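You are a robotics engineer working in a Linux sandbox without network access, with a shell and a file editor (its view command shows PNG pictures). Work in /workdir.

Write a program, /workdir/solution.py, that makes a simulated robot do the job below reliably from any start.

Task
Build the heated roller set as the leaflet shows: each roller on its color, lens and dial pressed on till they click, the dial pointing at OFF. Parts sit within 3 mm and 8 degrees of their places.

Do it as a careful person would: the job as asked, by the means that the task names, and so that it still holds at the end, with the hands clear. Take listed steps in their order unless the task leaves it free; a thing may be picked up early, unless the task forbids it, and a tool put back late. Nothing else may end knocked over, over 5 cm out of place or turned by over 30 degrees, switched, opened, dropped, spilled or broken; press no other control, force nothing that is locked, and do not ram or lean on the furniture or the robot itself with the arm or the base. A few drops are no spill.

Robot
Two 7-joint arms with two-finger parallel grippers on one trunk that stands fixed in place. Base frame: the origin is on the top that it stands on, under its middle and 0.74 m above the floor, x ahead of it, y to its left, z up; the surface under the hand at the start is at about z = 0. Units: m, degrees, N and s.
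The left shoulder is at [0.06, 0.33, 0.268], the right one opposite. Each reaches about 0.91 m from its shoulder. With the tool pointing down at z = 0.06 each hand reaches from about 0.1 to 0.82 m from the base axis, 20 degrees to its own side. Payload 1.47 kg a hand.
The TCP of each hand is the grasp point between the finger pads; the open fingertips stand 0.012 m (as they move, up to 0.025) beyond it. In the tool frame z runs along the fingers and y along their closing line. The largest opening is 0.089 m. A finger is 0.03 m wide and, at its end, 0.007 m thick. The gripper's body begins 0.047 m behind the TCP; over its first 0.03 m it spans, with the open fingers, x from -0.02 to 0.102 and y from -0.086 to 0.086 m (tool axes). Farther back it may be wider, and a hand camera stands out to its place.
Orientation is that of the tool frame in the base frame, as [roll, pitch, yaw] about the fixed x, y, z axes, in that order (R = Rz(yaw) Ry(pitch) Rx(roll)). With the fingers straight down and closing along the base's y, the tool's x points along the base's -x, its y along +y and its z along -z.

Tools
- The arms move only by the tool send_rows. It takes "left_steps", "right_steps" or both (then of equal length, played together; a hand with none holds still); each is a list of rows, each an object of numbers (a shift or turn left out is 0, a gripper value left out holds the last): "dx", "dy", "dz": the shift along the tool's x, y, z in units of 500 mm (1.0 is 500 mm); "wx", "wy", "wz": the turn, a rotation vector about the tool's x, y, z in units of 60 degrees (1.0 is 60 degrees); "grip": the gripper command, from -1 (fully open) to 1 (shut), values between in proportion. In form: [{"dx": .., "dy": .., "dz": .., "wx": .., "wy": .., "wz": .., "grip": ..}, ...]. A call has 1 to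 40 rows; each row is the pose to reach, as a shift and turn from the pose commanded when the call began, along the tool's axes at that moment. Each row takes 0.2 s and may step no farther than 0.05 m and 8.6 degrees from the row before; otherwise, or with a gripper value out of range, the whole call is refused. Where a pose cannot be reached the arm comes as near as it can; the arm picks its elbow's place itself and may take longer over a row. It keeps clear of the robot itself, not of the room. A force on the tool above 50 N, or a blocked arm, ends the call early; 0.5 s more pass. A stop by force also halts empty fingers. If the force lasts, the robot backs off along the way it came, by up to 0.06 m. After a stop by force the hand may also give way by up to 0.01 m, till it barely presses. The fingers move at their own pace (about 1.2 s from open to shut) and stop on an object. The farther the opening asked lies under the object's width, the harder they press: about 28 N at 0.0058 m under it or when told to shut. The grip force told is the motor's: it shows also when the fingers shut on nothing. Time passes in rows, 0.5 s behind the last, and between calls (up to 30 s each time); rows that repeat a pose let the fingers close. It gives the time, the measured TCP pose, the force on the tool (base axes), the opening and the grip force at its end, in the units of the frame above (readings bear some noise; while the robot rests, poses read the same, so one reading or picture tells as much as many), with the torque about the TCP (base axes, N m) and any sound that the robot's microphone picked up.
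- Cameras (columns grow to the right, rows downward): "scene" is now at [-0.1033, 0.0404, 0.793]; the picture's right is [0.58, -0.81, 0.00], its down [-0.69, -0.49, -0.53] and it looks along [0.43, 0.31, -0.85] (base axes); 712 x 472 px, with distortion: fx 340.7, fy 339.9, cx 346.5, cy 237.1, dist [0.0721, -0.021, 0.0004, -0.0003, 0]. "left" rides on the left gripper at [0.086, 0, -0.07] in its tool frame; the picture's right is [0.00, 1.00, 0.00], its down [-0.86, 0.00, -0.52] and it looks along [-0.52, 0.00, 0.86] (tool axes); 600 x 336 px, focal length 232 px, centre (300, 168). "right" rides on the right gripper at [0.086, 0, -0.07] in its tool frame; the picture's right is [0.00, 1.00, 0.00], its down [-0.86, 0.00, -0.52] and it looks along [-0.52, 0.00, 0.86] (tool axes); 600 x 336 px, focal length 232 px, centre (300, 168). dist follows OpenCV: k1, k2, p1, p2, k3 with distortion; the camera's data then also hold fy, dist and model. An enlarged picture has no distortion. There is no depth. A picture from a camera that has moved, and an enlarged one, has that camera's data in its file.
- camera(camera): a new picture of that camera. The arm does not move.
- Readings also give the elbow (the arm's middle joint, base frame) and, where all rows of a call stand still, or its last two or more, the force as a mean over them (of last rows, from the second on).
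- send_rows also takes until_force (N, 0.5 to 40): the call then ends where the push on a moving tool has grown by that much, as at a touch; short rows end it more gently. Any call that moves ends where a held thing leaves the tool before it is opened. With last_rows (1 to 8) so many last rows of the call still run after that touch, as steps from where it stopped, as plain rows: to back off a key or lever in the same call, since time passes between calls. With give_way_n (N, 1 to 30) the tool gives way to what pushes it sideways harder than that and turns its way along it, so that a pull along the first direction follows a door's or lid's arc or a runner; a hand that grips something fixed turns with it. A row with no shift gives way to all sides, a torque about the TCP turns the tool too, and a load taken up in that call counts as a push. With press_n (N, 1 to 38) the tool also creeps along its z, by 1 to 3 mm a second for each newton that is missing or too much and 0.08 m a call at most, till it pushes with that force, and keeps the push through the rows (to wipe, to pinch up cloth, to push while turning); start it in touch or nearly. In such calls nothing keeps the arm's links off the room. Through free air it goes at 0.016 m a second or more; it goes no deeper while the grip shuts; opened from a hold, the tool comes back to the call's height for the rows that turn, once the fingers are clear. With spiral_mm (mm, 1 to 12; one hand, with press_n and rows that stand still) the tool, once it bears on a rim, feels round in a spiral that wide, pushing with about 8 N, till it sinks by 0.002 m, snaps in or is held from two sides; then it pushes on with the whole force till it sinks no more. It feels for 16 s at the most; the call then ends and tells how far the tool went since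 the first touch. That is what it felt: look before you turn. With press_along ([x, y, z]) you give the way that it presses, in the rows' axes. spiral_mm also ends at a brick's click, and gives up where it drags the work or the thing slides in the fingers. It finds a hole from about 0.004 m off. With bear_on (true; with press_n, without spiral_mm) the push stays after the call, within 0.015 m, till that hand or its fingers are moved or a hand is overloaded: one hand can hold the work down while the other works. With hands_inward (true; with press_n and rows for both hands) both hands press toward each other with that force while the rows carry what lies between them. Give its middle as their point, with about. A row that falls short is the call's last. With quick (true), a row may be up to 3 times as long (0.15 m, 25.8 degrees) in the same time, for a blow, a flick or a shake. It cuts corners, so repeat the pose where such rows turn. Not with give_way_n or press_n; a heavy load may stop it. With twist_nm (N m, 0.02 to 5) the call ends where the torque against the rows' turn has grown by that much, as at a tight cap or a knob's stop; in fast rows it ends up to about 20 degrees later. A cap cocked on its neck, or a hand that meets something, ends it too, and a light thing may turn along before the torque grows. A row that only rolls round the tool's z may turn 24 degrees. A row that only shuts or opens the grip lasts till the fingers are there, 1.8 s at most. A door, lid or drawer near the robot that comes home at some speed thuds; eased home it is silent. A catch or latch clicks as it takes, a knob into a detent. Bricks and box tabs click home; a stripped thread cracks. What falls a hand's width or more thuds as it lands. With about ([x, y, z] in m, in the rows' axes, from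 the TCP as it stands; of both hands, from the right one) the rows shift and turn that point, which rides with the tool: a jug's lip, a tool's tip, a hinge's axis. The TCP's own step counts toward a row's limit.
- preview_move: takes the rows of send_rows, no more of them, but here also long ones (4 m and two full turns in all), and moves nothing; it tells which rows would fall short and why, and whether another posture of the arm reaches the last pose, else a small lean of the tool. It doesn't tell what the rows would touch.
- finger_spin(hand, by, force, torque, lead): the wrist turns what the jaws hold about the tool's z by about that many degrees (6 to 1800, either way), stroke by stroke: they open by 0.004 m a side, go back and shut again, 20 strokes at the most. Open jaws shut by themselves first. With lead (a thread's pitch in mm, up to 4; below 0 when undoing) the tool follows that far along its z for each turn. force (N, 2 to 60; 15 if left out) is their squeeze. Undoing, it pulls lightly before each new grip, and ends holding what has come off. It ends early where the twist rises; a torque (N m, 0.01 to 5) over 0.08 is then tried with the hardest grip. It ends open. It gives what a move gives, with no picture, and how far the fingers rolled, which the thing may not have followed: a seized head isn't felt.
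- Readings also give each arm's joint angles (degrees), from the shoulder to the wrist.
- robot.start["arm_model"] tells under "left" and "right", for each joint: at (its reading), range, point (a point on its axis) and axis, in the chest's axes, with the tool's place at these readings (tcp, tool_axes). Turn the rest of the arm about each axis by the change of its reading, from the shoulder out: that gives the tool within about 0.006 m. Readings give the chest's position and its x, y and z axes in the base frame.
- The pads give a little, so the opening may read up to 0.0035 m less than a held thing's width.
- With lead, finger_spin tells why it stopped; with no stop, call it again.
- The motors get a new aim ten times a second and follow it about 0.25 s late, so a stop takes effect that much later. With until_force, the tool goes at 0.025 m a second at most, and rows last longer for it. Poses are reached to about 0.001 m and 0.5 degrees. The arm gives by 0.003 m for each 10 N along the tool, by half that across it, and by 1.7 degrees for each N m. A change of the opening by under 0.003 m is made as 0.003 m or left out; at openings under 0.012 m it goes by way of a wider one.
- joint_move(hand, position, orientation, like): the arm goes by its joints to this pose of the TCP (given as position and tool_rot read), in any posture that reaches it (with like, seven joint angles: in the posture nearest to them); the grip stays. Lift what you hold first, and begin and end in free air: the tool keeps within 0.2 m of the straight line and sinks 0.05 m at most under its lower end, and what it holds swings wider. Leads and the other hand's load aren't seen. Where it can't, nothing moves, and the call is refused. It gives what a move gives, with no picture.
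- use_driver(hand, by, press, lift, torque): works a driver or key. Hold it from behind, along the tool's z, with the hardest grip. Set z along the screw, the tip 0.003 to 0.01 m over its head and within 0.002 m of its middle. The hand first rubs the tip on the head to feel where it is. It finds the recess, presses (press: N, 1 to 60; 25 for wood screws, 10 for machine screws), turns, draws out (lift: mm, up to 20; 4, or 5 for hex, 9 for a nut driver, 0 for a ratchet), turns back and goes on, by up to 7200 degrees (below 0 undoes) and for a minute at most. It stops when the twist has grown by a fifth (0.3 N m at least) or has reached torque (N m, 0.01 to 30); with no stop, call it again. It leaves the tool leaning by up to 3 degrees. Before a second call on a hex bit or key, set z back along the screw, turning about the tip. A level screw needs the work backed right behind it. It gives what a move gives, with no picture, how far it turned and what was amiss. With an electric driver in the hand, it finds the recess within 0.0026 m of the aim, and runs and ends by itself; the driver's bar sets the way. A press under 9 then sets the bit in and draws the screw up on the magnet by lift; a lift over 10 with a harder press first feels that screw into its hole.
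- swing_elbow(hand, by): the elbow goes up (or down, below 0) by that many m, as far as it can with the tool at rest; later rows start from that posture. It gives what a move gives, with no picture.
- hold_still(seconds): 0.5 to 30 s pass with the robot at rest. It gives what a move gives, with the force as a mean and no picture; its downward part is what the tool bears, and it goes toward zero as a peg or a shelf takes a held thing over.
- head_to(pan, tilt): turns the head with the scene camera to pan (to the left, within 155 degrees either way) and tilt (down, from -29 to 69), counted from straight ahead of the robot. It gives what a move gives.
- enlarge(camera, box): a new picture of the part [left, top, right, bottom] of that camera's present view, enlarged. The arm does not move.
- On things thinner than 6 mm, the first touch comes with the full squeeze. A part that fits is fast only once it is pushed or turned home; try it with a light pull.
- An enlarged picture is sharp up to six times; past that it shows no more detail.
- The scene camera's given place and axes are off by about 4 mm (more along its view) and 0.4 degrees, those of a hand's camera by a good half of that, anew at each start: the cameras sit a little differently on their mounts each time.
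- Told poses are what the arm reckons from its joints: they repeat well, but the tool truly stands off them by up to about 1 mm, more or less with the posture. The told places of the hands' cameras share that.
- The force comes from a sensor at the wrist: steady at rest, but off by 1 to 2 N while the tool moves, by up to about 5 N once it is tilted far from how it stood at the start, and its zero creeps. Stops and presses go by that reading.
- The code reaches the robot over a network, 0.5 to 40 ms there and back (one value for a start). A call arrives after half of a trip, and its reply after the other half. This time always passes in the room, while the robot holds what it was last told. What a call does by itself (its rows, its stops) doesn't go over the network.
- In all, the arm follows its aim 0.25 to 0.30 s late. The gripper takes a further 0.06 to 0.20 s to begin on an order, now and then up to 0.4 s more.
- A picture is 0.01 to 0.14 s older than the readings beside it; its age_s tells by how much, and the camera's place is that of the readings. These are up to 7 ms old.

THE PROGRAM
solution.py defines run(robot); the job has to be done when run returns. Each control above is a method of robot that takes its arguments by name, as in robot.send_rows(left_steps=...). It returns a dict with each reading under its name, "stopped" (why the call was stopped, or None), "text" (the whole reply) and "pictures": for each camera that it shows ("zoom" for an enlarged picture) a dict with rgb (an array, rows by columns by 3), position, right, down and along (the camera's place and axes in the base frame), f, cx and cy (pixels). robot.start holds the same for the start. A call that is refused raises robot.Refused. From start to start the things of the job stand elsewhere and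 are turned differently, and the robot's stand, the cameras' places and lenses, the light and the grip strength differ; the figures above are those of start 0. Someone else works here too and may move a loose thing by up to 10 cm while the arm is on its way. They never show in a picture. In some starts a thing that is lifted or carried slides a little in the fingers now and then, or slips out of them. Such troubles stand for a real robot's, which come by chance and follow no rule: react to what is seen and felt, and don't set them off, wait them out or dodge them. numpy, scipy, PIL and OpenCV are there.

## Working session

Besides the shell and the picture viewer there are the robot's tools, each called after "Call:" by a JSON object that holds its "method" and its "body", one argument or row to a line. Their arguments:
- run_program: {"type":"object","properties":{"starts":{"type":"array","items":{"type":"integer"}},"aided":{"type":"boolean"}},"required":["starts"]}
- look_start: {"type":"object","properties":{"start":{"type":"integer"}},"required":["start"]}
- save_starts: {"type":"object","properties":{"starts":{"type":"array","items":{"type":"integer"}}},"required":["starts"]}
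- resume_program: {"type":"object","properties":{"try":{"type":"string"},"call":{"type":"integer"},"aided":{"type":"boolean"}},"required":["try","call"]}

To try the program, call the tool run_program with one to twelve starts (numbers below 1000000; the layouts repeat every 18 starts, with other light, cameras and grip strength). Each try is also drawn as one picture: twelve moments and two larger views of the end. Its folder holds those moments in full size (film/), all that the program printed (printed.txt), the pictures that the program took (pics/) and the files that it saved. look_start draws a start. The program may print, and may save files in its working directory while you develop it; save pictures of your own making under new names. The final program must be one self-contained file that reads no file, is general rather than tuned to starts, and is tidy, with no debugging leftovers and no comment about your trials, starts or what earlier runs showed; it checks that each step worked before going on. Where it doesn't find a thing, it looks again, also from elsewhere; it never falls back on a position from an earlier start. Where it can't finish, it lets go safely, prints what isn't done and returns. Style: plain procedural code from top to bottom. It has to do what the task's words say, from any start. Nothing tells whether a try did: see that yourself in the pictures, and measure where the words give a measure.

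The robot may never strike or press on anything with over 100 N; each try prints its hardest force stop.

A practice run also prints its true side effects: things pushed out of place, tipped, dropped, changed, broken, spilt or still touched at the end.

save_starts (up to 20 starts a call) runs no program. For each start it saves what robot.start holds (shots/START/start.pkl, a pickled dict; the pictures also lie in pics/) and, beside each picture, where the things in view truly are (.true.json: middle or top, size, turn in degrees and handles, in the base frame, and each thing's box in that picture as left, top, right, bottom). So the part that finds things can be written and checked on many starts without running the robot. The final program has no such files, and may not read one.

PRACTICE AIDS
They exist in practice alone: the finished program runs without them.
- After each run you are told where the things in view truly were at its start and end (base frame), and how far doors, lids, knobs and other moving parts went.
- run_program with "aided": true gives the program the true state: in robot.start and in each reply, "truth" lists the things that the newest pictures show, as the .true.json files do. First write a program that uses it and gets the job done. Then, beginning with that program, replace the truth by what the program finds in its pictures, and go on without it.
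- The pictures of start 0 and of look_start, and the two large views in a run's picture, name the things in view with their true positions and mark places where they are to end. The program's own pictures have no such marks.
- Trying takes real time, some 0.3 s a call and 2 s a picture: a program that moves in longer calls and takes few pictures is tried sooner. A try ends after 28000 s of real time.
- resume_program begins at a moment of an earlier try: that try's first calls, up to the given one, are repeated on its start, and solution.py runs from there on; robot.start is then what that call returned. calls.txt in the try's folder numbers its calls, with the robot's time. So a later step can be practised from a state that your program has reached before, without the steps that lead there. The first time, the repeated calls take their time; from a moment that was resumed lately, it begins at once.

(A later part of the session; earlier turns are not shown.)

```bash
cd /workdir && cat src/40_see.py src/45_find.py
```

```text
# ---------------------------------------------------------------------------
# Pictures, and fitting models to them
# ---------------------------------------------------------------------------

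NOMINAL_MOUNT = shift(0.086, 0, -0.07) @ turn("y", -31.16) @ turn("z", 90)
HAND_PICTURE = np.array([600, 336])
HAND_FOCUS = 232.3


def make_view(shot, T):
    """A picture with its camera's pose and its colour gradients."""
    rgb = cv2.GaussianBlur(shot["rgb"].astype(np.float32), (0, 0), 0.8)
    gx, gy = cv2.Sobel(rgb, -1, 1, 0) / 8, cv2.Sobel(rgb, -1, 0, 1) / 8
    tensor = np.dstack([(gx * gx).sum(2), (gx * gy).sum(2), (gy * gy).sum(2)])
    grain = np.sqrt(np.percentile(tensor[::4, ::4, 0] + tensor[::4, ::4, 2], 40))
    return {"rgb": rgb, "tensor": tensor, "faint": 0.8 + 1.5 * grain, "T": T, "f": shot["f"],
            "centre": np.array([shot["cx"], shot["cy"]]) - 0.5, "solids": [], "maps": {}}


def project(view, points):
    """The pixel of each point; points behind the camera land far outside the picture."""
    c = (points - view["T"][:3, 3]) @ view["T"][:3, :3]
    uv = c[..., :2] / np.maximum(c[..., 2:], 0.01) * view["f"] + view["centre"]
    return np.where(c[..., 2:] > 0.01, uv, -1e4)


def at_height(view, uv, z):
    """Where the rays through these pixels meet the level plane at z."""
    xy = (np.asarray(uv, float) - view["centre"]) / view["f"]
    rays = np.concatenate([xy, np.ones_like(xy[..., :1])], -1) @ view["T"][:3, :3].T
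    return view["T"][:3, 3] + rays * (z - view["T"][2, 3]) / np.minimum(rays[..., 2:], -1e-6)


def in_picture(view, uv, border=3):
    height, width = view["rgb"].shape[:2]
    return (uv[..., 0] > border) & (uv[..., 0] < width - 1 - border) & (uv[..., 1] > border) & (uv[..., 1] < height - 1 - border)


def pixel_size(view, points):
    return np.maximum((points - view["T"][:3, 3]) @ view["T"][:3, 2], 0.01) / view["f"]


def sample(image, uv):
    """The image's values at these pixels; zero outside it."""
    count = uv.size // 2
    grid = np.resize(uv.astype(np.float32), (count // 2048 + 1, 2048, 2))
    values = cv2.remap(image, grid, None, cv2.INTER_LINEAR)
    return values.reshape((-1,) + image.shape[2:])[:count].reshape(uv.shape[:-1] + image.shape[2:])


def hidden(view, points, solids, margin):
    """Which of the points lie behind one of the solids, or within the margin of doing so."""
    if not len(points) or not solids:
        return np.zeros(len(points), bool)
    eye, pack, middle = view["T"][:3, 3], packed(solids), points.mean(0)
    spread = norm(points - middle, axis=1).max()
    near = distances(np.linspace(middle, eye, 30), pack).min(1) < spread + 0.015
    length = norm(eye - points, axis=1)
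    steps = np.concatenate([[0, 0.001, 0.002, 0.004, 0.007], np.arange(0.011, length.max(), 0.008)])
    way = points + np.minimum(steps[:, None] / length, 1 - 0.04 / length)[..., None] * (eye - points)
    depth = distances(way.reshape(-1, 3), pack, near).reshape(-1, len(steps), len(points))
    return np.any(depth.min(1) < np.minimum(depth[:, 0], margin) - 0.0004, 0)


def outline(model, T, view, spacing=6):
    """Points and directions, in the model's frame, along those of its edges that the view shows."""
    points, directions = [np.zeros((0, 3))], [np.zeros((0, 3))]
    for piece in model["pieces"]:
        uv = project(view, apply(T, piece))
        if uv.min() > -1e4:
            order = cv2.convexHull(uv.astype(np.float32), returnPoints=False)[:, 0]
            order = np.append(order, order[0])
            way = np.append(0, np.cumsum(norm(np.diff(uv[order], axis=0), axis=1)))
            at = (np.arange(int(way[-1] / spacing) + 3) + 0.5) / (int(way[-1] / spacing) + 3) * way[-1]
            k = np.clip(np.searchsorted(way, at) - 1, 0, len(order) - 2)
            side = piece[order[k + 1]] - piece[order[k]]
            points.append(piece[order[k]] + side * ((at - way[k]) / np.maximum(way[k + 1] - way[k], 1e-9))[:, None])
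            directions.append(unit(side))
    points, directions = np.vstack(points), np.vstack(directions)
    keep = np.nonzero(in_picture(view, project(view, apply(T, points))))[0]
    keep = keep[::len(keep) // 700 + 1]
    keep = keep[~hidden(view, apply(T, points[keep]), moved(T, model["solids"]), 0)]
    keep = keep[~hidden(view, apply(T, points[keep]), view["solids"], 0.002)]
    return points[keep], directions[keep]


def edge_normals(view, T, points, directions):
    uv = project(view, apply(T, points))
    along = unit(project(view, apply(T, points + 0.001 * directions)) - uv)
    return uv, along[..., ::-1] * (1, -1)


def edge_score(view, poses, points, directions, slack):
    """For each pose, the sum over the points of how well an edge runs their way within `slack` metres."""
    blur = int(np.clip(round(0.6 * slack / np.median(pixel_size(view, poses[:, :3, 3]))), 1, 12))
    if blur not in view["maps"]:
        xx, xy, yy = np.moveaxis(view["tensor"], 2, 0)
        field = np.dstack([xx - yy, 2 * xy]) / (xx + yy + (2 * view["faint"]) ** 2)[..., None]
        view["maps"][blur] = cv2.GaussianBlur(field, (0, 0), blur) * max(1, 0.6 * blur)
    uv, n = edge_normals(view, poses, points, directions)
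    field = sample(view["maps"][blur], uv)
    return np.clip(field[..., 0] * (n[..., 0] ** 2 - n[..., 1] ** 2) + field[..., 1] * 2 * n[..., 0] * n[..., 1], -0.3, 1).sum(-1)


def nearest_edges(view, uv, normals, reach_px):
    """How far along its normal each point's likeliest edge lies (pixels), and how much it is to be trusted."""
    steps = np.arange(-np.ceil(reach_px.max()) - 1, np.ceil(reach_px.max()) + 1.1, 0.5)
    xx, xy, yy = np.moveaxis(sample(view["tensor"], uv[:, None] + steps[:, None] * normals[:, None]), 2, 0)
    nx, ny = normals[:, :1], normals[:, 1:]
    across = xx * nx * nx + 2 * xy * nx * ny + yy * ny * ny
    strength = np.sqrt(np.maximum(across - 3 * (xx + yy - across), 0))
    before, here, after = strength[:, :-2], strength[:, 1:-1], strength[:, 2:]
    peak = (here >= before) & (here > after) & (here > view["faint"])
    merit = peak * np.sqrt(here) * np.exp(-2 * (steps[1:-1] / reach_px[:, None]) ** 2)
    rows, k = np.arange(len(uv)), merit.argmax(1)
    a, b, c = before[rows, k], here[rows, k], after[rows, k]
    offset = steps[1:-1][k] + 0.25 * (a - c) / np.minimum(a - 2 * b + c, -1e-6)
    return offset, peak[rows, k] * b / (b + 4 * view["faint"])


def refine(model, T, views, frame, spread, reach_m=0.002):
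    """Pull the model's edges onto those in the views. `spread` tells how far T may be off along and about
    the axes of `frame` (metres, degrees). Gives the pose and the share of the model's edges that were found."""
    spread = np.concatenate([spread[:3], np.radians(spread[3:])])
    total, change = np.zeros(6), np.eye(4)
    for count, share in enumerate((1, 1, 0.6, 0.6, 0.35, 0.35, 0.2, 0.2)):
        if count in (0, 4):
            outlines = [outline(model, T, view) for view in views]
        pivot = change @ frame
        system, push, found, expected = np.diag(spread ** -2.0), -total / spread ** 2, 0, 0
        for view, (points, directions) in zip(views, outlines):
            if len(points):
                uv, normals = edge_normals(view, T, points, directions)
                world = apply(T, points)
                size = pixel_size(view, world)
                reach_px = np.clip(share * reach_m / size, 2.5, 25)
                offset, trust = nearest_edges(view, uv, normals, reach_px)
                slope = np.stack([np.sum((project(view, world + 1e-5 * axis) - uv) * normals, 1) / 1e-5
                                  for axis in pivot[:3, :3].T], 1)
                jacobian = np.hstack([slope, np.cross(apply(inv(pivot), world), slope)])
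                weight = trust / (1 + (3 * offset / reach_px) ** 2) ** 2 * 60 / (len(points) + 60)
                system += jacobian.T @ (weight[:, None] * jacobian)
                push += jacobian.T @ (weight * offset)
                found += np.sum((trust > 0) & (np.abs(offset) < 0.8 + 0.00012 / size))
                expected += len(points)
        step = np.linalg.solve(system, push)
        total += step
        move = pivot @ pose(step[:3], Rotation.from_rotvec(step[3:]).as_matrix()) @ inv(pivot)
        T, change = move @ T, move @ change
    return T, found / (expected + 10)


def grid(*axes):
    return [axis.ravel() for axis in np.meshgrid(*axes, indexing="ij")]


def around(limit, step):
    return np.arange(-round(limit / step), round(limit / step) + 1) * step


def finger_model(openings):
    """The edges of the fingers that a hand's camera sees against the room."""
    pieces = []
    for opening, side in zip(*grid(openings, (1, -1))):
        tip, half = fingertip(opening), opening / 2 + 0.00009
        lines = [((-0.011, half, tip), (0.011, half, tip)), ((-0.01458, half, tip - 0.005), (-0.01458, half, tip - 0.034)),
                 ((0.01611, half + 0.00687, tip - 0.004), (0.01611, half + 0.00687, tip - 0.011)),
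                 ((0.0155, half + 0.003, tip - 0.00055), (0.0155, half + 0.0055, tip - 0.00055))]
        pieces += [np.array(line) * (1, side, 1) for line in lines]
    return {"pieces": pieces, "solids": []}


def mount_from_fingers(shots, openings):
    """Where the camera really sits on its hand, from pictures of the fingers."""
    model, views = finger_model(openings), [make_view(shot, NOMINAL_MOUNT) for shot in shots]
    for view in views:
        darkest = cv2.erode(view["rgb"].mean(2), np.ones((9, 9)))
        view["tensor"] *= (darkest < 2 * np.percentile(darkest, 10) + 15)[..., None]
        view["faint"] *= 3
    poses = shift(*grid(*[around(0.007, 0.0007)] * 3))
    score = sum(edge_score(view, poses, *outline(model, np.eye(4), view, 12), 0.0007) for view in views)
    fits = [refine(model, poses[k], views, poses[k] @ NOMINAL_MOUNT, (0.003,) * 3 + (0.2,) * 3, 0.001)
            for k in np.argsort(-score)[:4]]
    T, support = max(fits, key=lambda fit: fit[1])
    return inv(T) @ NOMINAL_MOUNT, support


# ---------------------------------------------------------------------------
# Finding things by their colours and edges
# ---------------------------------------------------------------------------

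BALL = unit(np.array(grid(*[(-1, 0, 1)] * 3)).T)


def paint(view, white):
    """Note for each pixel which colours it shows, as bits; zero where the robot is in the way."""
    hsv = cv2.cvtColor((view["rgb"] / white).astype(np.float32), cv2.COLOR_RGB2HSV)
    flags = np.full(hsv.shape[:2], 1 << len(COLOURS), np.uint16)
    for bit, ranges in enumerate(COLOURS.values()):
        for hue, depth, light in ranges:
            match = ((hsv[..., 0] - hue[0]) % 360 <= hue[1] - hue[0]) & (hsv[..., 1] >= depth[0]) & (hsv[..., 1] <= depth[1])
            flags[match & (hsv[..., 2] >= light[0]) & (hsv[..., 2] <= light[1])] |= 1 << bit
    for solid in view["robot"]:
        balls = probes([solid])
        balls = balls[norm(balls[:, :3] - view["T"][:3, 3], axis=1) > balls[:, 3] + 0.015]
        uv = project(view, balls[:, None, :3] + (balls[:, 3, None, None] + 0.001) * BALL).reshape(-1, 2)
        if len(uv) and np.any(uv[:, 0] > -1e4):
            cv2.fillConvexPoly(flags, cv2.convexHull(uv[uv[:, 0] > -1e4].astype(np.int32)), 0)
    view["flags"] = flags


def colour_votes(model, poses, view, behind=None):
    """For each pose and mark: how many of the mark's points the view shows, and how many of them in its colour."""
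    seen, right = [], []
    for colour, points, normals in model["marks"]:
        world = apply(poses, points)
        uv = project(view, world)
        facing = np.sum(np.atleast_2d(normals) @ np.swapaxes(poses[:, :3, :3], 1, 2) * unit(view["T"][:3, 3] - world), -1)
        shown = in_picture(view, uv, 0) & ((facing > 0.25) | ~np.any(normals))
        if behind:
            shown[shown] = ~hidden(view, world[shown], behind, 0.001)
        u, v = np.moveaxis(np.where(shown[..., None], uv + 0.5, 0).astype(int), -1, 0)
        flags = view["flags"][v, u] * shown
        match = (flags >> list(COLOURS).index(colour.split()[-1])) & 1 != colour.startswith("not")
        seen.append(np.sum(flags > 0, 1))
        right.append(np.sum((flags > 0) & match, 1))
    return np.array([seen, right], float)


def colour_score(model, poses, views, exact=False):
    """How well the colours agree with each pose, from 0 to 1; a mark that no view shows counts as undecided."""
    seen, right = sum(colour_votes(model, poses, view, exact and view["solids"]) for view in views)
    weight = np.minimum(seen / np.array([[min(len(points), 4)] for _, points, _ in model["marks"]]), 1)
    share = (right + 0.1) / (seen + 0.6)
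    return np.exp((np.sum(weight * np.log(0.1 + 0.9 * share), 0) - 0.3) / (weight.sum(0) + 0.01) + 0.3 / len(seen))


def fit(kind, T, views, frame, span, spread, spread_axes=None):
    """The best pose near T. It is sought within `span` (x and y in metres, degrees) in the x-y plane of `frame`, then
    refined within `spread`, in the same axes or others. Gives the pose and the share of the thing's edges found."""
    model, span, first = MODELS[kind], np.array(span), T
    spread_axes = frame if spread_axes is None else spread_axes
    while True:
        x, y, angle = grid(*[around(limit, limit / 4) if limit else [0] for limit in span])
        moves = frame @ flat_pose(x, y, 0, angle)
        poses = moves @ inv(frame) @ T
        outlines = [outline(model, T, view, 10) for view in views]
        edges = sum(edge_score(view, poses, *lines, span[:2].max() / 4) for view, lines in zip(views, outlines) if len(lines[0]))
        best = np.argmax(edges / (sum(len(points) for points, _ in outlines) + 1) + 0.3 * colour_score(model, poses, views))
        T, frame, span = poses[best], moves[best], span / 3
        if span[:2].max() < 0.002 and np.radians(span[2]) * model["size"] < 0.003:
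            return refine(model, T, views, T @ inv(first) @ spread_axes, spread)


def fit_resting(kind, T, views, reach_m):
    """Fit a thing that stands or lies within about `reach_m` of T."""
    model = MODELS[kind]
    upright = abs(T[2, 2]) > 0.7
    angle = 0 if upright and not model["period"] else min(np.degrees(reach_m / model["size"]) * 1.5, 45)
    spread = (0.003, 0.003, 0.004, 3, 3, 3) if kind == "deck" else (0.003, 0.003, 0.0006, 0.25, 0.25, 5)
    return fit(kind, T, views, pose(middle_of(kind, T)), (reach_m, reach_m, angle), spread)


def fit_fallen(kind, T, views, reach_m):
    """Fit a thing that may lie or lean in any way within about `reach_m` of T; this takes views from several sides."""
    for share in (1, 0.4):
        for plane in (turn("x", 90), turn("y", 90), np.eye(4)):
            span = share * np.array([reach_m, reach_m, 22])
            T, support = fit(kind, T, views, T @ pose(MODELS[kind]["middle"]) @ plane, span, (0.003,) * 3 + (5,) * 3)
    return T, support


def belief(kind, T, support, views):
    """How well colours and edges together bear out this pose, from 0 to 1."""
    return colour_score(MODELS[kind], T[None], views, True)[0] * min(1, support / 0.45)


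def middle_of(kind, T):
    return apply(T, [MODELS[kind]["middle"]])[..., 0, :]


def fallen_rests(kind):
    """The ways a fallen part may lie or lean, up to the top of the heater's rollers."""
    model = MODELS[kind]
    tilts = turn("y", np.arange(0, 181, 30))
    if kind in WIDE:
        tilts = np.concatenate([turn("y", (0, -15, 15, -30, 30)), turn("x", (-15, 15, -30, 30))])
    tilts = tilts @ pose(-model["middle"])
    tilts = pose(-UP * apply(tilts, np.vstack(model["pieces"]))[..., 2:].min(1)) @ tilts
    return (shift(z=np.arange(0, 0.115, np.clip(model["size"] / 4, 0.006, 0.014)))[:, None] @ tilts).reshape(-1, 4, 4)


def free_of(kind, poses, taken, depth):
    """Which poses leave the thing less than `depth` inside the taken solids."""
    if not taken or not MODELS[kind]["solids"]:
        return np.ones(len(poses), bool)
    return clearance(poses, probes(MODELS[kind]["solids"]), packed(taken), 0) > -depth


def guesses(kind, views, area, taken, fallen):
    """Poses in the area (x range, y range) whose colours agree with the views, best first."""
    model = MODELS[kind]
    step = np.clip(model["size"] / (6 if fallen else 8), 0.0025, 0.01)
    xs, ys = np.arange(*area[0], step), np.arange(*area[1], step)
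    places = shift(*grid(xs, ys, [0]))
    colour, points, _ = model["marks"][0]
    poses = []
    for rest in fallen_rests(kind) if fallen else model["rests"][:1]:
        key = apply(rest, points).mean(0)
        lead = {"marks": [(colour, key[None] * UP, np.zeros(3))]}
        hits = sum(colour_votes(lead, places, view)[1, 0] for view in views).reshape(len(xs), len(ys))
        cells = 2 * int((norm(key[:2]) + model["size"] / 4 * (not fallen)) / step) + 1
        near = places[cv2.dilate(hits, np.ones((cells, cells))).ravel() > fallen * max(1, len(views) / 2 - 1)]
        if taken and len(near):
            near = near[clearance(near, np.array([[0, 0, key[2] if fallen else 0.003, 0]]), packed(taken), 0.002) > 0.001]
        period = 360 if abs(rest[2, 2]) < 0.99 else model["period"]
        yaws = np.linspace(0, period, int(np.radians(period) * model["size"] / step / 2) + 1, endpoint=False)
        yaws = yaws if model["yaws"] is None else model["yaws"]
        poses.append((near[:, None] @ turn("z", yaws) @ rest).reshape(-1, 4, 4))
    poses = np.concatenate(poses)
    score = np.concatenate([colour_score(model, some, views) for some in np.array_split(poses, len(poses) // 10000 + 1)])
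    order = np.argsort(-score)[:20000]
    poses = poses[order[score[order] > 0.3]]
    return poses[free_of(kind, poses, taken, 0.004 + step)], step


def search(kind, views, area, count, taken=(), fallen=False):
    """Up to `count` sightings (score, pose) of this kind, best first. `taken` are solids where it cannot be."""
    model = MODELS[kind]
    poses, step = guesses(kind, views, area, taken, fallen)
    fits = []
    while len(poses) and len(fits) < 3 * count + 3:
        T, support = (fit_fallen if fallen else fit_resting)(kind, poses[0], views, 1.5 * step)
        fits.append((belief(kind, T, support, views) * free_of(kind, T[None], taken, 0.005)[0], T))
        apart = norm(middle_of(kind, poses) - middle_of(kind, poses[0]), axis=1)
        axis = 0 if kind == "heater" else 2
        turned = poses[:, :3, axis] @ poses[0, :3, axis] < 0.3
        poses = poses[(apart > 0.5 * model["size"]) | turned]
    sightings = []
    for score, T in sorted(fits, key=lambda found: -found[0]):
        if all(norm(middle_of(kind, T) - middle_of(kind, other)) > 0.6 * model["size"] for _, other in sightings):
            sightings.append((score, T))
    return sightings[:count]
```

```bash
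cd /workdir && cat src/50_look.py src/60_plan.py
```

```text
# ---------------------------------------------------------------------------
# Looking at the table
# ---------------------------------------------------------------------------

SURE = 0.6            # the least belief in a new sighting
LIKELY = 0.4          # and in one of a thing that is expected there
TABLE_AREA = ((0.0, 0.76), (-0.4, 0.7))
OVERVIEWS = [((0.33, 0.36), 90, 0), ((0.2, 0.3), 0, 20), ((0.33, 0.17), 90, 0), ((0.33, -0.03), 90, 0)]
MORE_VIEWS = [((0.45, 0.42), -90, 10), ((0.5, 0.05), 180, 15), ((0.12, 0.1), 0, 25), ((0.1, 0.52), -20, 30),
              ((0.3, -0.22), 90, 10), ((0.62, -0.03), 170, 25), ((0.35, 0.55), -110, 25), ((0.1, -0.15), 20, 25)]


def zoom(hand, left, top, right, bottom):
    return now["robot"].enlarge(camera=hand, box=[int(left), int(top), int(right), int(bottom)])["pictures"]["zoom"]


def calibrate(hand):
    """Find where the hand's camera really sits, by the fingers that it sees."""
    shots, openings = [], []
    for opening, columns in ((WIDEST, ((75, 235), (365, 525))), (0.031, ((220, 380),))):
        set_opening(hand, opening)
        openings.append(now[hand + "_opening"])
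        shots += [zoom(hand, left, 184, right, 296) for left, right in columns]
    mount, support = mount_from_fingers(shots, openings)
    now[hand + " mount"] = mount if support > 0.25 else NOMINAL_MOUNT


def look(hand, subject=None, focus=None, radius=0.03):
    """The view of the hand's camera, and an enlarged one round the focus if one is given."""
    T = tool(hand) @ now[hand + " mount"]
    views = [make_view(now["robot"].camera(camera=hand)["pictures"][hand], T)]
    rgb = views[0]["rgb"]
    if hand + " tint" not in now:
        darkest = rgb.min(2)
        now[hand + " tint"] = np.median(rgb[(darkest > np.percentile(darkest, 70)) & (rgb.max(2) < 250)], 0)
    whites = [now[hand + " tint"] * np.percentile((rgb / now[hand + " tint"]).min(2), 90)]
    if focus is not None:
        half = np.clip(radius / pixel_size(views[0], focus), 28, 110) * HAND_PICTURE / HAND_PICTURE[1]
        centre = np.clip(project(views[0], focus), half, HAND_PICTURE - half)
        (left, top), (right, bottom) = (centre - half).astype(int), (centre + half).astype(int)
        views.append(make_view(zoom(hand, left, top, right, bottom), T))
        whites.append(whites[0] * views[1]["rgb"].mean() / rgb[top:bottom, left:right].mean())
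    for view, white in zip(views, whites):
        view["robot"] = arm_solids("left") + arm_solids("right") + MAST
        paint(view, white)
    return about(views, subject)


def about(views, subject):
    """The views, told what may hide the subject in them."""
    others = [part for part in parts if part["T"] is not None and part is not subject and part["kind"] != "cover"]
    solids = room.get("leaflet", []) + [solid for part in others for solid in solids_of(part)]
    for view in views:
        view["solids"] = view["robot"] + solids
    return views


def viewpoint(point, sides, leans, distances):
    """Bring a free hand's camera to look at the point from one of these sides; gives the hand, or None."""
    side, lean, distance = grid(sides, leans, distances)
    cameras = flat_pose(*point, side) @ turn("y", lean) @ shift(z=distance) @ turn("y", 188) @ turn("z", -90)
    offers = []
    for hand in HANDS:
        if not held_by(hand):
            price, q = reach(hand, cameras @ inv(NOMINAL_MOUNT), (0, 0, 0), hand_balls(hand), margin=0.02)
            price += 2 * np.abs(lean - leans[0]) + 1000 * np.abs(distance - distances[0]) + 100 * (hand != now["busy hand"])
            offers.append((price.min(), hand, q[np.argmin(price)]))
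    for price, hand, q in sorted(offers, key=lambda offer: offer[0]):
        if price < np.inf:
            try:
                go(hand, q)
                return hand
            except Trouble as trouble:
                print(trouble)


def overview(point, side, lean):
    hand = viewpoint((*point, 0), side + np.array([0, 12, -12, 180]), (lean, lean + 12), (0.45, 0.5))
    return look(hand) if hand else []


def near(point, distance):
    return (point[0] - distance, point[0] + distance), (point[1] - distance, point[1] + distance)


def lost_parts():
    return [part for part in parts if part["T"] is None and not part["seated"]]


def find_missing(views, area, fallen=False):
    """Give each part whose place is not known one of the sightings of its kind."""
    for kind in dict.fromkeys(part["kind"] for part in lost_parts()):
        missing = [part for part in lost_parts() if part["kind"] == kind]
        taken = [solid for part in parts if part["T"] is not None and not part["hand"] for solid in solids_of(part)[:3]]
        sightings = search(kind, about(views, None), area, len(missing), taken + room.get("leaflet", []), fallen)
        for part, (score, T) in zip(missing, sightings):
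            log("found", kind, fallen, score, twist(T)) if "unknown" not in room and "last" in part else 0
            if score > SURE:
                part["T"] = T
        note({})


def lay_out_room(views):
    """Set the walls, the leaflets and the other set beside ours as obstacles. True if they were seen."""
    mat = search("mat", about(views, None), ((0.15, 0.45), (0.05, 0.45)), 1)
    leaflet = search("leaflet", views, ((0.33, 0.72), (0.0, 0.58)), 1)
    if not (mat and leaflet and mat[0][0] > 0.5 and leaflet[0][0] > SURE):
        return False
    now["mat"] = T = mat[0][1]
    stand = MODELS["leaflet"]["solids"]
    room["leaflet"] = moved(leaflet[0][1], stand) + moved(T @ shift(0.57, 0.165), stand) + moved(T @ shift(0.63, 0.165), stand)
    room["walls"] = moved(T, [block((-2, -0.362), (-2, 2), (-1, 2)), block((-2, 2), (0.4, 2), (-1, 2))])
    room["other set"] = moved(T, [can(62, (0, 24), 427, 59), can(27, (0, 27), 415, -76), can(14, (0, 25), 495, -96),
                                  block((0.5, 0.9), (-0.06, 0.14), (0, 0.11)), block((0.66, 0.9), (-0.11, 0), (0, 0.06))])
    return True


def survey():
    """Find the station and all parts from above, keeping high and near the robot until the room is known."""
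    room["mast"] = MAST
    room["unknown"] = [block((-2, 2), (0.51, 2), (-1, 2)), block((0.15, 1), (-1, 1), (0, 0.2)), block((0.5, 1), (-1, 1), (0, 0.27))]
    views = [view for spot in OVERVIEWS for view in overview(*spot)]
    for spot in MORE_VIEWS + [None]:
        if "unknown" in room and lay_out_room(views):
            room["uncertain"] = room.pop("unknown")[1:2]
        if "unknown" not in room:
            find_missing(views, TABLE_AREA)
        if not lost_parts():
            return room.pop("uncertain")
        views += overview(*spot) if spot else []
    raise GiveUp("not found: " + ", ".join(part["name"] for part in lost_parts()))


def in_place(part, views):
    """False if the views show that the part is not where it was thought to be."""
    model = MODELS[part["kind"]]
    seen, right = sum(colour_votes(model, part["T"][None], view, view["solids"]) for view in about(views, part))[..., 0]
    if seen[0] < 0.3 * len(model["marks"][0][1]) or right[0] > 0.3 * seen[0]:
        return True
    T, support = fit_resting(part["kind"], part["T"], views, 0.004)
    return support > 0.5 or belief(part["kind"], T, support, views) > LIKELY


def keep_track(views):
    """Follow the loose parts that the views show to have been moved."""
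    for part in parts:
        if part["T"] is not None and not part["hand"] and not part["seated"] and not in_place(part, views):
            log("moved", part["name"], part["T"][:3, 3] * 1000)
            lose(part)
            find_missing(views, near(part["last"][:2, 3], 0.13))


def sight(part, views, reach_m):
    """Measure a resting part where it was thought to be, or else near there. True if it was found."""
    T, support = fit_resting(part["kind"], part["T"], about(views, part), reach_m)
    log("sight", part["name"], twist(inv(part["T"]) @ T), support, belief(part["kind"], T, support, views))
    if belief(part["kind"], T, support, views) > LIKELY:
        part["T"] = T
        note({})
    else:
        lose(part)
        find_missing(views, near(part["last"][:2, 3], 0.13))
    return part["T"] is not None


def seen_on_seat(part, views):
    """The part's pose if the views show it on its seat, else None."""
    kind, seat = part["kind"], seat_of(part)
    T, support = fit_resting(kind, seat, about(views, part), 0.003)
    distance, angle = gap(T, nearest_twin(kind, seat, T))
    log("check", part["name"], twist(inv(seat) @ T), support, belief(kind, T, support, views))
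    return T if belief(kind, T, support, views) > LIKELY and distance < 0.003 and angle < 6 else None


def has_fallen(part):
    """True if a loose part does not rest on the table in its usual way."""
    T, rest = part["T"], MODELS[part["kind"]]["rests"][0]
    return abs(lean_of(T) - lean_of(rest)) > 12 or T[2, 3] - rest[2, 3] > 0.012


def inspect(part):
    """Look closely at a small part, or from all sides at a fallen one, and at the pegs and holders round it."""
    point, fallen, views = middle_of(part["kind"], part["T"]), has_fallen(part), []
    heading = np.degrees(np.arctan2(part["T"][1, 2], part["T"][0, 2]))
    sectors = heading + np.add.outer((0, 90, 180, 270), (0, -20, 20)) if fallen else [np.arange(0, 360, 30)]
    for sides in sectors:
        hand = viewpoint(point, sides, (35, 25, 15) if fallen else (5, 20, 35), (0.24, 0.3, 0.38))
        views += look(hand, part, point, MODELS[part["kind"]]["size"] + 0.03) if hand else []
    if views:
        lose(part)
        find_missing(views, near(point, 0.025), fallen)
        find_missing(views, near(point, 0.13))
        keep_track(views[-2:-1])
        for kind in ("holder", "peg"):
            found = search(kind, about(views, None), near(point, 0.07), 4)
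            room[kind] = [solid for score, T in found if score > SURE for solid in moved(T, MODELS[kind]["solids"])]


def search_seats(views):
    """Look for lost parts on the seats that they were on their way to."""
    for part in lost_parts():
        T = seen_on_seat(part, views) if part["due"] and parts[0]["T"] is not None else None
        if T is not None:
            part.update(T=T, seated=part["fast"] or part["kind"] not in SMALL)


def find_all():
    """Look for lost parts: round where each was last, then over the whole table."""
    spots = [(part["last"][:2, 3], side, lean) for part in lost_parts() for side, lean in ((90, 8), (0, 22), (-110, 22))]
    views = []
    for spot in spots + OVERVIEWS + MORE_VIEWS:
        if not lost_parts():
            break
        room["uncertain"] = [drum(0.1 + MODELS[part["kind"]]["size"], (0, 0.1), *part["last"][:2, 3]) for part in lost_parts()]
        views = views[-3:] + overview(*spot)
        keep_track(views[-1:])
        search_seats(views)
        for fallen in (False, True)[:len(views)]:
            find_missing(views, near(spot[0], 0.3), fallen)
    room.pop("uncertain", None)
    if lost_parts():
        raise GiveUp("not found again: " + ", ".join(part["name"] for part in lost_parts()))


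# ---------------------------------------------------------------------------
# Choosing grips
# ---------------------------------------------------------------------------
# A grip is the tool's pose in the part's frame. Grips come in families of one width, best family first.

HOVER = 0.09          # how far over its goal the hand stops to look
NEAR = 0.028          # and where it looks for the second time
FAIR = 330            # a plan at this price is good enough to stop looking for a better one
ROUND = np.arange(0, 360, 15.0)
SLANTS = ((0,), (-20, 20), (-40, 40))
BODIES = {"dial": (14, 17), "lens": (7, 19.4), "tub": (15.9, 35), **{kind: (r - 0.9, 62) for kind, (r, _) in ROLLERS.items()}}


def grips(contact, floor, width, spins, pitches, offsets=(0,), base=np.eye(4), price=0):
    """Grips from above with the pads at the contact point and the fingers no lower than `floor` (millimetres)."""
    spin, pitch, offset = grid(spins, pitches, offsets)
    sine, room_below = np.abs(np.sin(np.radians(pitch))), contact[2] - floor
    inset = np.minimum(16, 0.55 * room_below / np.maximum(sine, 1e-6))
    depth = (room_below - inset * sine) / np.cos(np.radians(pitch))
    G = pose(mm(contact)) @ turn("z", spin) @ shift(x=offset / 1000) @ turn("x", 180) @ turn("y", pitch)
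    G = G @ shift((16 - inset) * np.sign(pitch) / 1000, 0, depth / 1000 - fingertip(width / 1000))
    return {"G": inv(base) @ G, "width": width / 1000, "price": price + 3 * np.abs(pitch)}


def seating_grips(kind):
    """The grips with which a part can be put on its seat."""
    pitches = ((0,), (-15, 15), (-30, 30), (-45, 45))
    if kind == "deck":
        along = [grips((0, 0, 18), 9, 6, (0, 180), (-pitch, pitch), around(20, 5)) for pitch in (0, 8, 15, 25)]
        return along + [grips((0, 0, 18), 9, 60, (90, 270), pitch, price=120) for pitch in pitches[:2]]
    if kind == "cover":
        return [grips((0, 0, 93), 84, width, spins, pitch, price=price) for pitch in pitches[:3]
                for width, spins, price in ((13.6, (0, 180), 0), (70, (90, 270), 120))]
    if kind in ROLLERS:
        return [grips((0, 0, 60), 38, 2 * ROLLERS[kind][0], (0,), pitch) for pitch in pitches + ((-60, 60),)]
    contact, floor, width, spins = {"dial": (11, 2.5, 28, ROUND), "lens": (13.5, 8.8, 14, (0,)), "tub": (31.5, 19, 33, (0,))}[kind]
    families = [grips((0, 0, contact), floor, width, spins, pitch) for pitch in pitches[:2 if kind == "lens" else 4]]
    return families + [grips((0, 0, 14), 9, width, spins, (0,), price=100)] * (kind == "dial")


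def passing_grips(kind):
    """The grips at a round part's foot, which leave its top to the other hand."""
    if kind in WIDE:
        return []
    if kind == "lens":
        return [grips((-19.4, 0, 7), 1.2, 8, (0, 180), (0,), base=MODELS[kind]["rests"][0])]
    (radius, height), (_, side, foot) = BODIES[kind], MODELS[kind]["rests"]
    covered = min(0.45 * height, height - 10)
    across = [grips((covered - height / 2 - 16, 0, radius), max(2, radius - 10), 2 * radius, (0, 180), pitch, base=side)
              for pitch in SLANTS]
    return across + [grips((0, 0, height - 3), height - covered, 2 * radius, (0,), pitch, base=foot) for pitch in SLANTS]


def lifting_grips(kind):
    """Further grips, across a round part or on its ends, that serve to move it to a better place."""
    if kind in WIDE:
        return []
    (radius, height), side = BODIES[kind], MODELS[kind]["rests"][kind != "lens"]
    floor, middle = (1.2, 2.5) if kind == "lens" else (max(2, radius - 10), 0)
    return [family for pitch in SLANTS for family in (
        grips((middle, 0, radius), floor, 2 * radius, (0, 180), pitch, (-12, 0, 12) if pitch == (0,) else (0,), side),
        grips((0, 0, radius), floor, height, (90, 270), pitch, (-11, 0, 11) if pitch == (0,) else (0,), side, 60))]


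def period_of(kind, T):
    """The turn that leaves a part looking the same; a dial that is not upright may hide its pointer."""
    return 0 if kind == "dial" and T[2, 2] < 0.7 else MODELS[kind]["period"]


def twins(kind, T):
    """The poses in which the part looks the same as in T."""
    level = np.degrees(np.arctan2(-T[2, 1], -T[2, 0])) * (abs(T[2, 2]) < 0.98)
    return T @ turn("z", np.arange(0, 360, period_of(kind, T)) if period_of(kind, T) else level + ROUND)


def nearest_twin(kind, T, like):
    """The pose that looks the same as T and is turned most nearly as `like` is."""
    period, spin = period_of(kind, T), yaw_of(inv(T) @ like)
    return T @ turn("z", np.round(spin / period) * period if period else spin)


def way_back(tools, slanted):
    """The shift from each tool pose to its hover pose: straight up, or back along the fingers."""
    return HOVER * (-tools[..., :3, 2] if slanted else UP + 0 * tools[..., :3, 2])


def best_way(hand, part, poses, family, slanted=False, **options):
    """For each grip of the family: the lowest price over these poses of the part, the pose, and the hover posture."""
    solids = MODELS[part["kind"]]["solids"]
    shape = len(poses), len(family["G"])
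    tools = (poses[:, None] @ family["G"]).reshape(-1, 4, 4)
    back = way_back(tools, slanted)
    cargo = moved(poses[0], solids) + moved(pose(back.mean(0)) @ poses[0], solids)
    price, q = reach(hand, tools, back, open_hand(family["width"]), part, cargo, **options)
    for share in (0.2, 0.4, 0.7, 1) * slanted:
        carried = pose(share * back) @ np.repeat(poses, shape[1], 0)
        price[clearance(carried, probes(solids), packed(things([part]))) < 0.003] = np.inf
    for failed in now["failed grips"]:
        distance, angle = gap(tools, failed)
        price += 400 * ((distance < 0.004) & (angle < 20))
    price = price.reshape(shape) + np.where(clearance(family["G"], PALM_BALLS, packed(solids)) > 0.004, 0, np.inf)
    k, each = price.argmin(0), np.arange(shape[1])
    return price[k, each], poses[k], q.reshape(shape + (7,))[k, each]


def cheapest(part, poses, families, further=lambda hand, family: 0, hands=HANDS, slanted=False, **options):
    """The cheapest way to take the part with a grip of these families, or None. `further(hand, family)` prices
    what each grip is to do afterwards."""
    best = {"price": np.inf}
    for family in families:
        for hand in hands:
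            base = family["price"] + 40 * (hand != now["busy hand"])
            if best["price"] > FAIR + base.min() / 2:
                price, T, q = best_way(hand, part, poses, family, slanted, **options)
                if price.min() + base.min() < best["price"]:
                    price = price + base + further(hand, family)
                    k = np.argmin(price)
                    if price[k] < best["price"]:
                        best = {"price": price[k], "hand": hand, "T": T[k], "G": family["G"][k], "width": family["width"],
                                "q": q[k], "back": way_back(T[k] @ family["G"][k], slanted)}
    return best if best["price"] < np.inf else None


def seating_price(part, owner):
    """Prices the grips for putting the part on the owner's seat."""
    return lambda hand, family: best_way(hand, part, twins(part["kind"], seat_of(owner)), family)[0]


def receiving_grips(part, hand, G, width):
    """The seating grips that this hand can use while the other one holds the part with the grip G."""
    kind, found = part["kind"], []
    holder = packed(moved(G, PALM + finger_solids(width + PLAY)))
    for family in seating_grips(kind)[:2] + seating_grips(kind)[4:] * (kind == "dial"):
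        usable = seating_price(part, part)(hand, family) < np.inf
        balls = open_hand(family["width"])
        for spin in turn("z", ROUND[::2] if kind != "dial" else np.zeros(1)):
            free = usable & (clearance(spin @ family["G"], balls, holder) > 0.002)
            crosswise = 60 * np.abs((spin @ family["G"])[:, :3, 1] @ G[:3, 1])
            found += zip((family["price"] + crosswise)[free], spin @ family["G"][free])
    return found and {"price": np.array([f[0] for f in found]), "G": np.array([f[1] for f in found]), "width": family["width"]}


def receiving_price(part):
    return lambda hand, family: np.array([0 if receiving_grips(part, OTHER[hand], G, family["width"]) else np.inf
                                          for G in family["G"]])


def plan_pick(candidates, owner):
    """Which of these like parts to take for the owner's seat, and how: best with a grip that seats it, else with one
    from which it can be handed over, else with any that lifts it."""
    kind, plans = owner["kind"], []
    ways = ((0, seating_grips(kind), seating_price(owner, owner)), (100, passing_grips(kind), receiving_price(owner)),
            (400 * (1 + owner["moves"]), seating_grips(kind) + lifting_grips(kind), lambda hand, family: 0))
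    for toll, families, further in ways:
        for part in candidates:
            if all(plan["price"] > toll + FAIR for plan in plans):
                way = part, twins(kind, part["T"]), families, further
                plan = cheapest(*way) or cheapest(*way, slanted=True)
                plans += [dict(plan, part=part, toll=toll, price=plan["price"] + toll)] if plan else []
    return min(plans, key=lambda plan: plan["price"], default=None)
```

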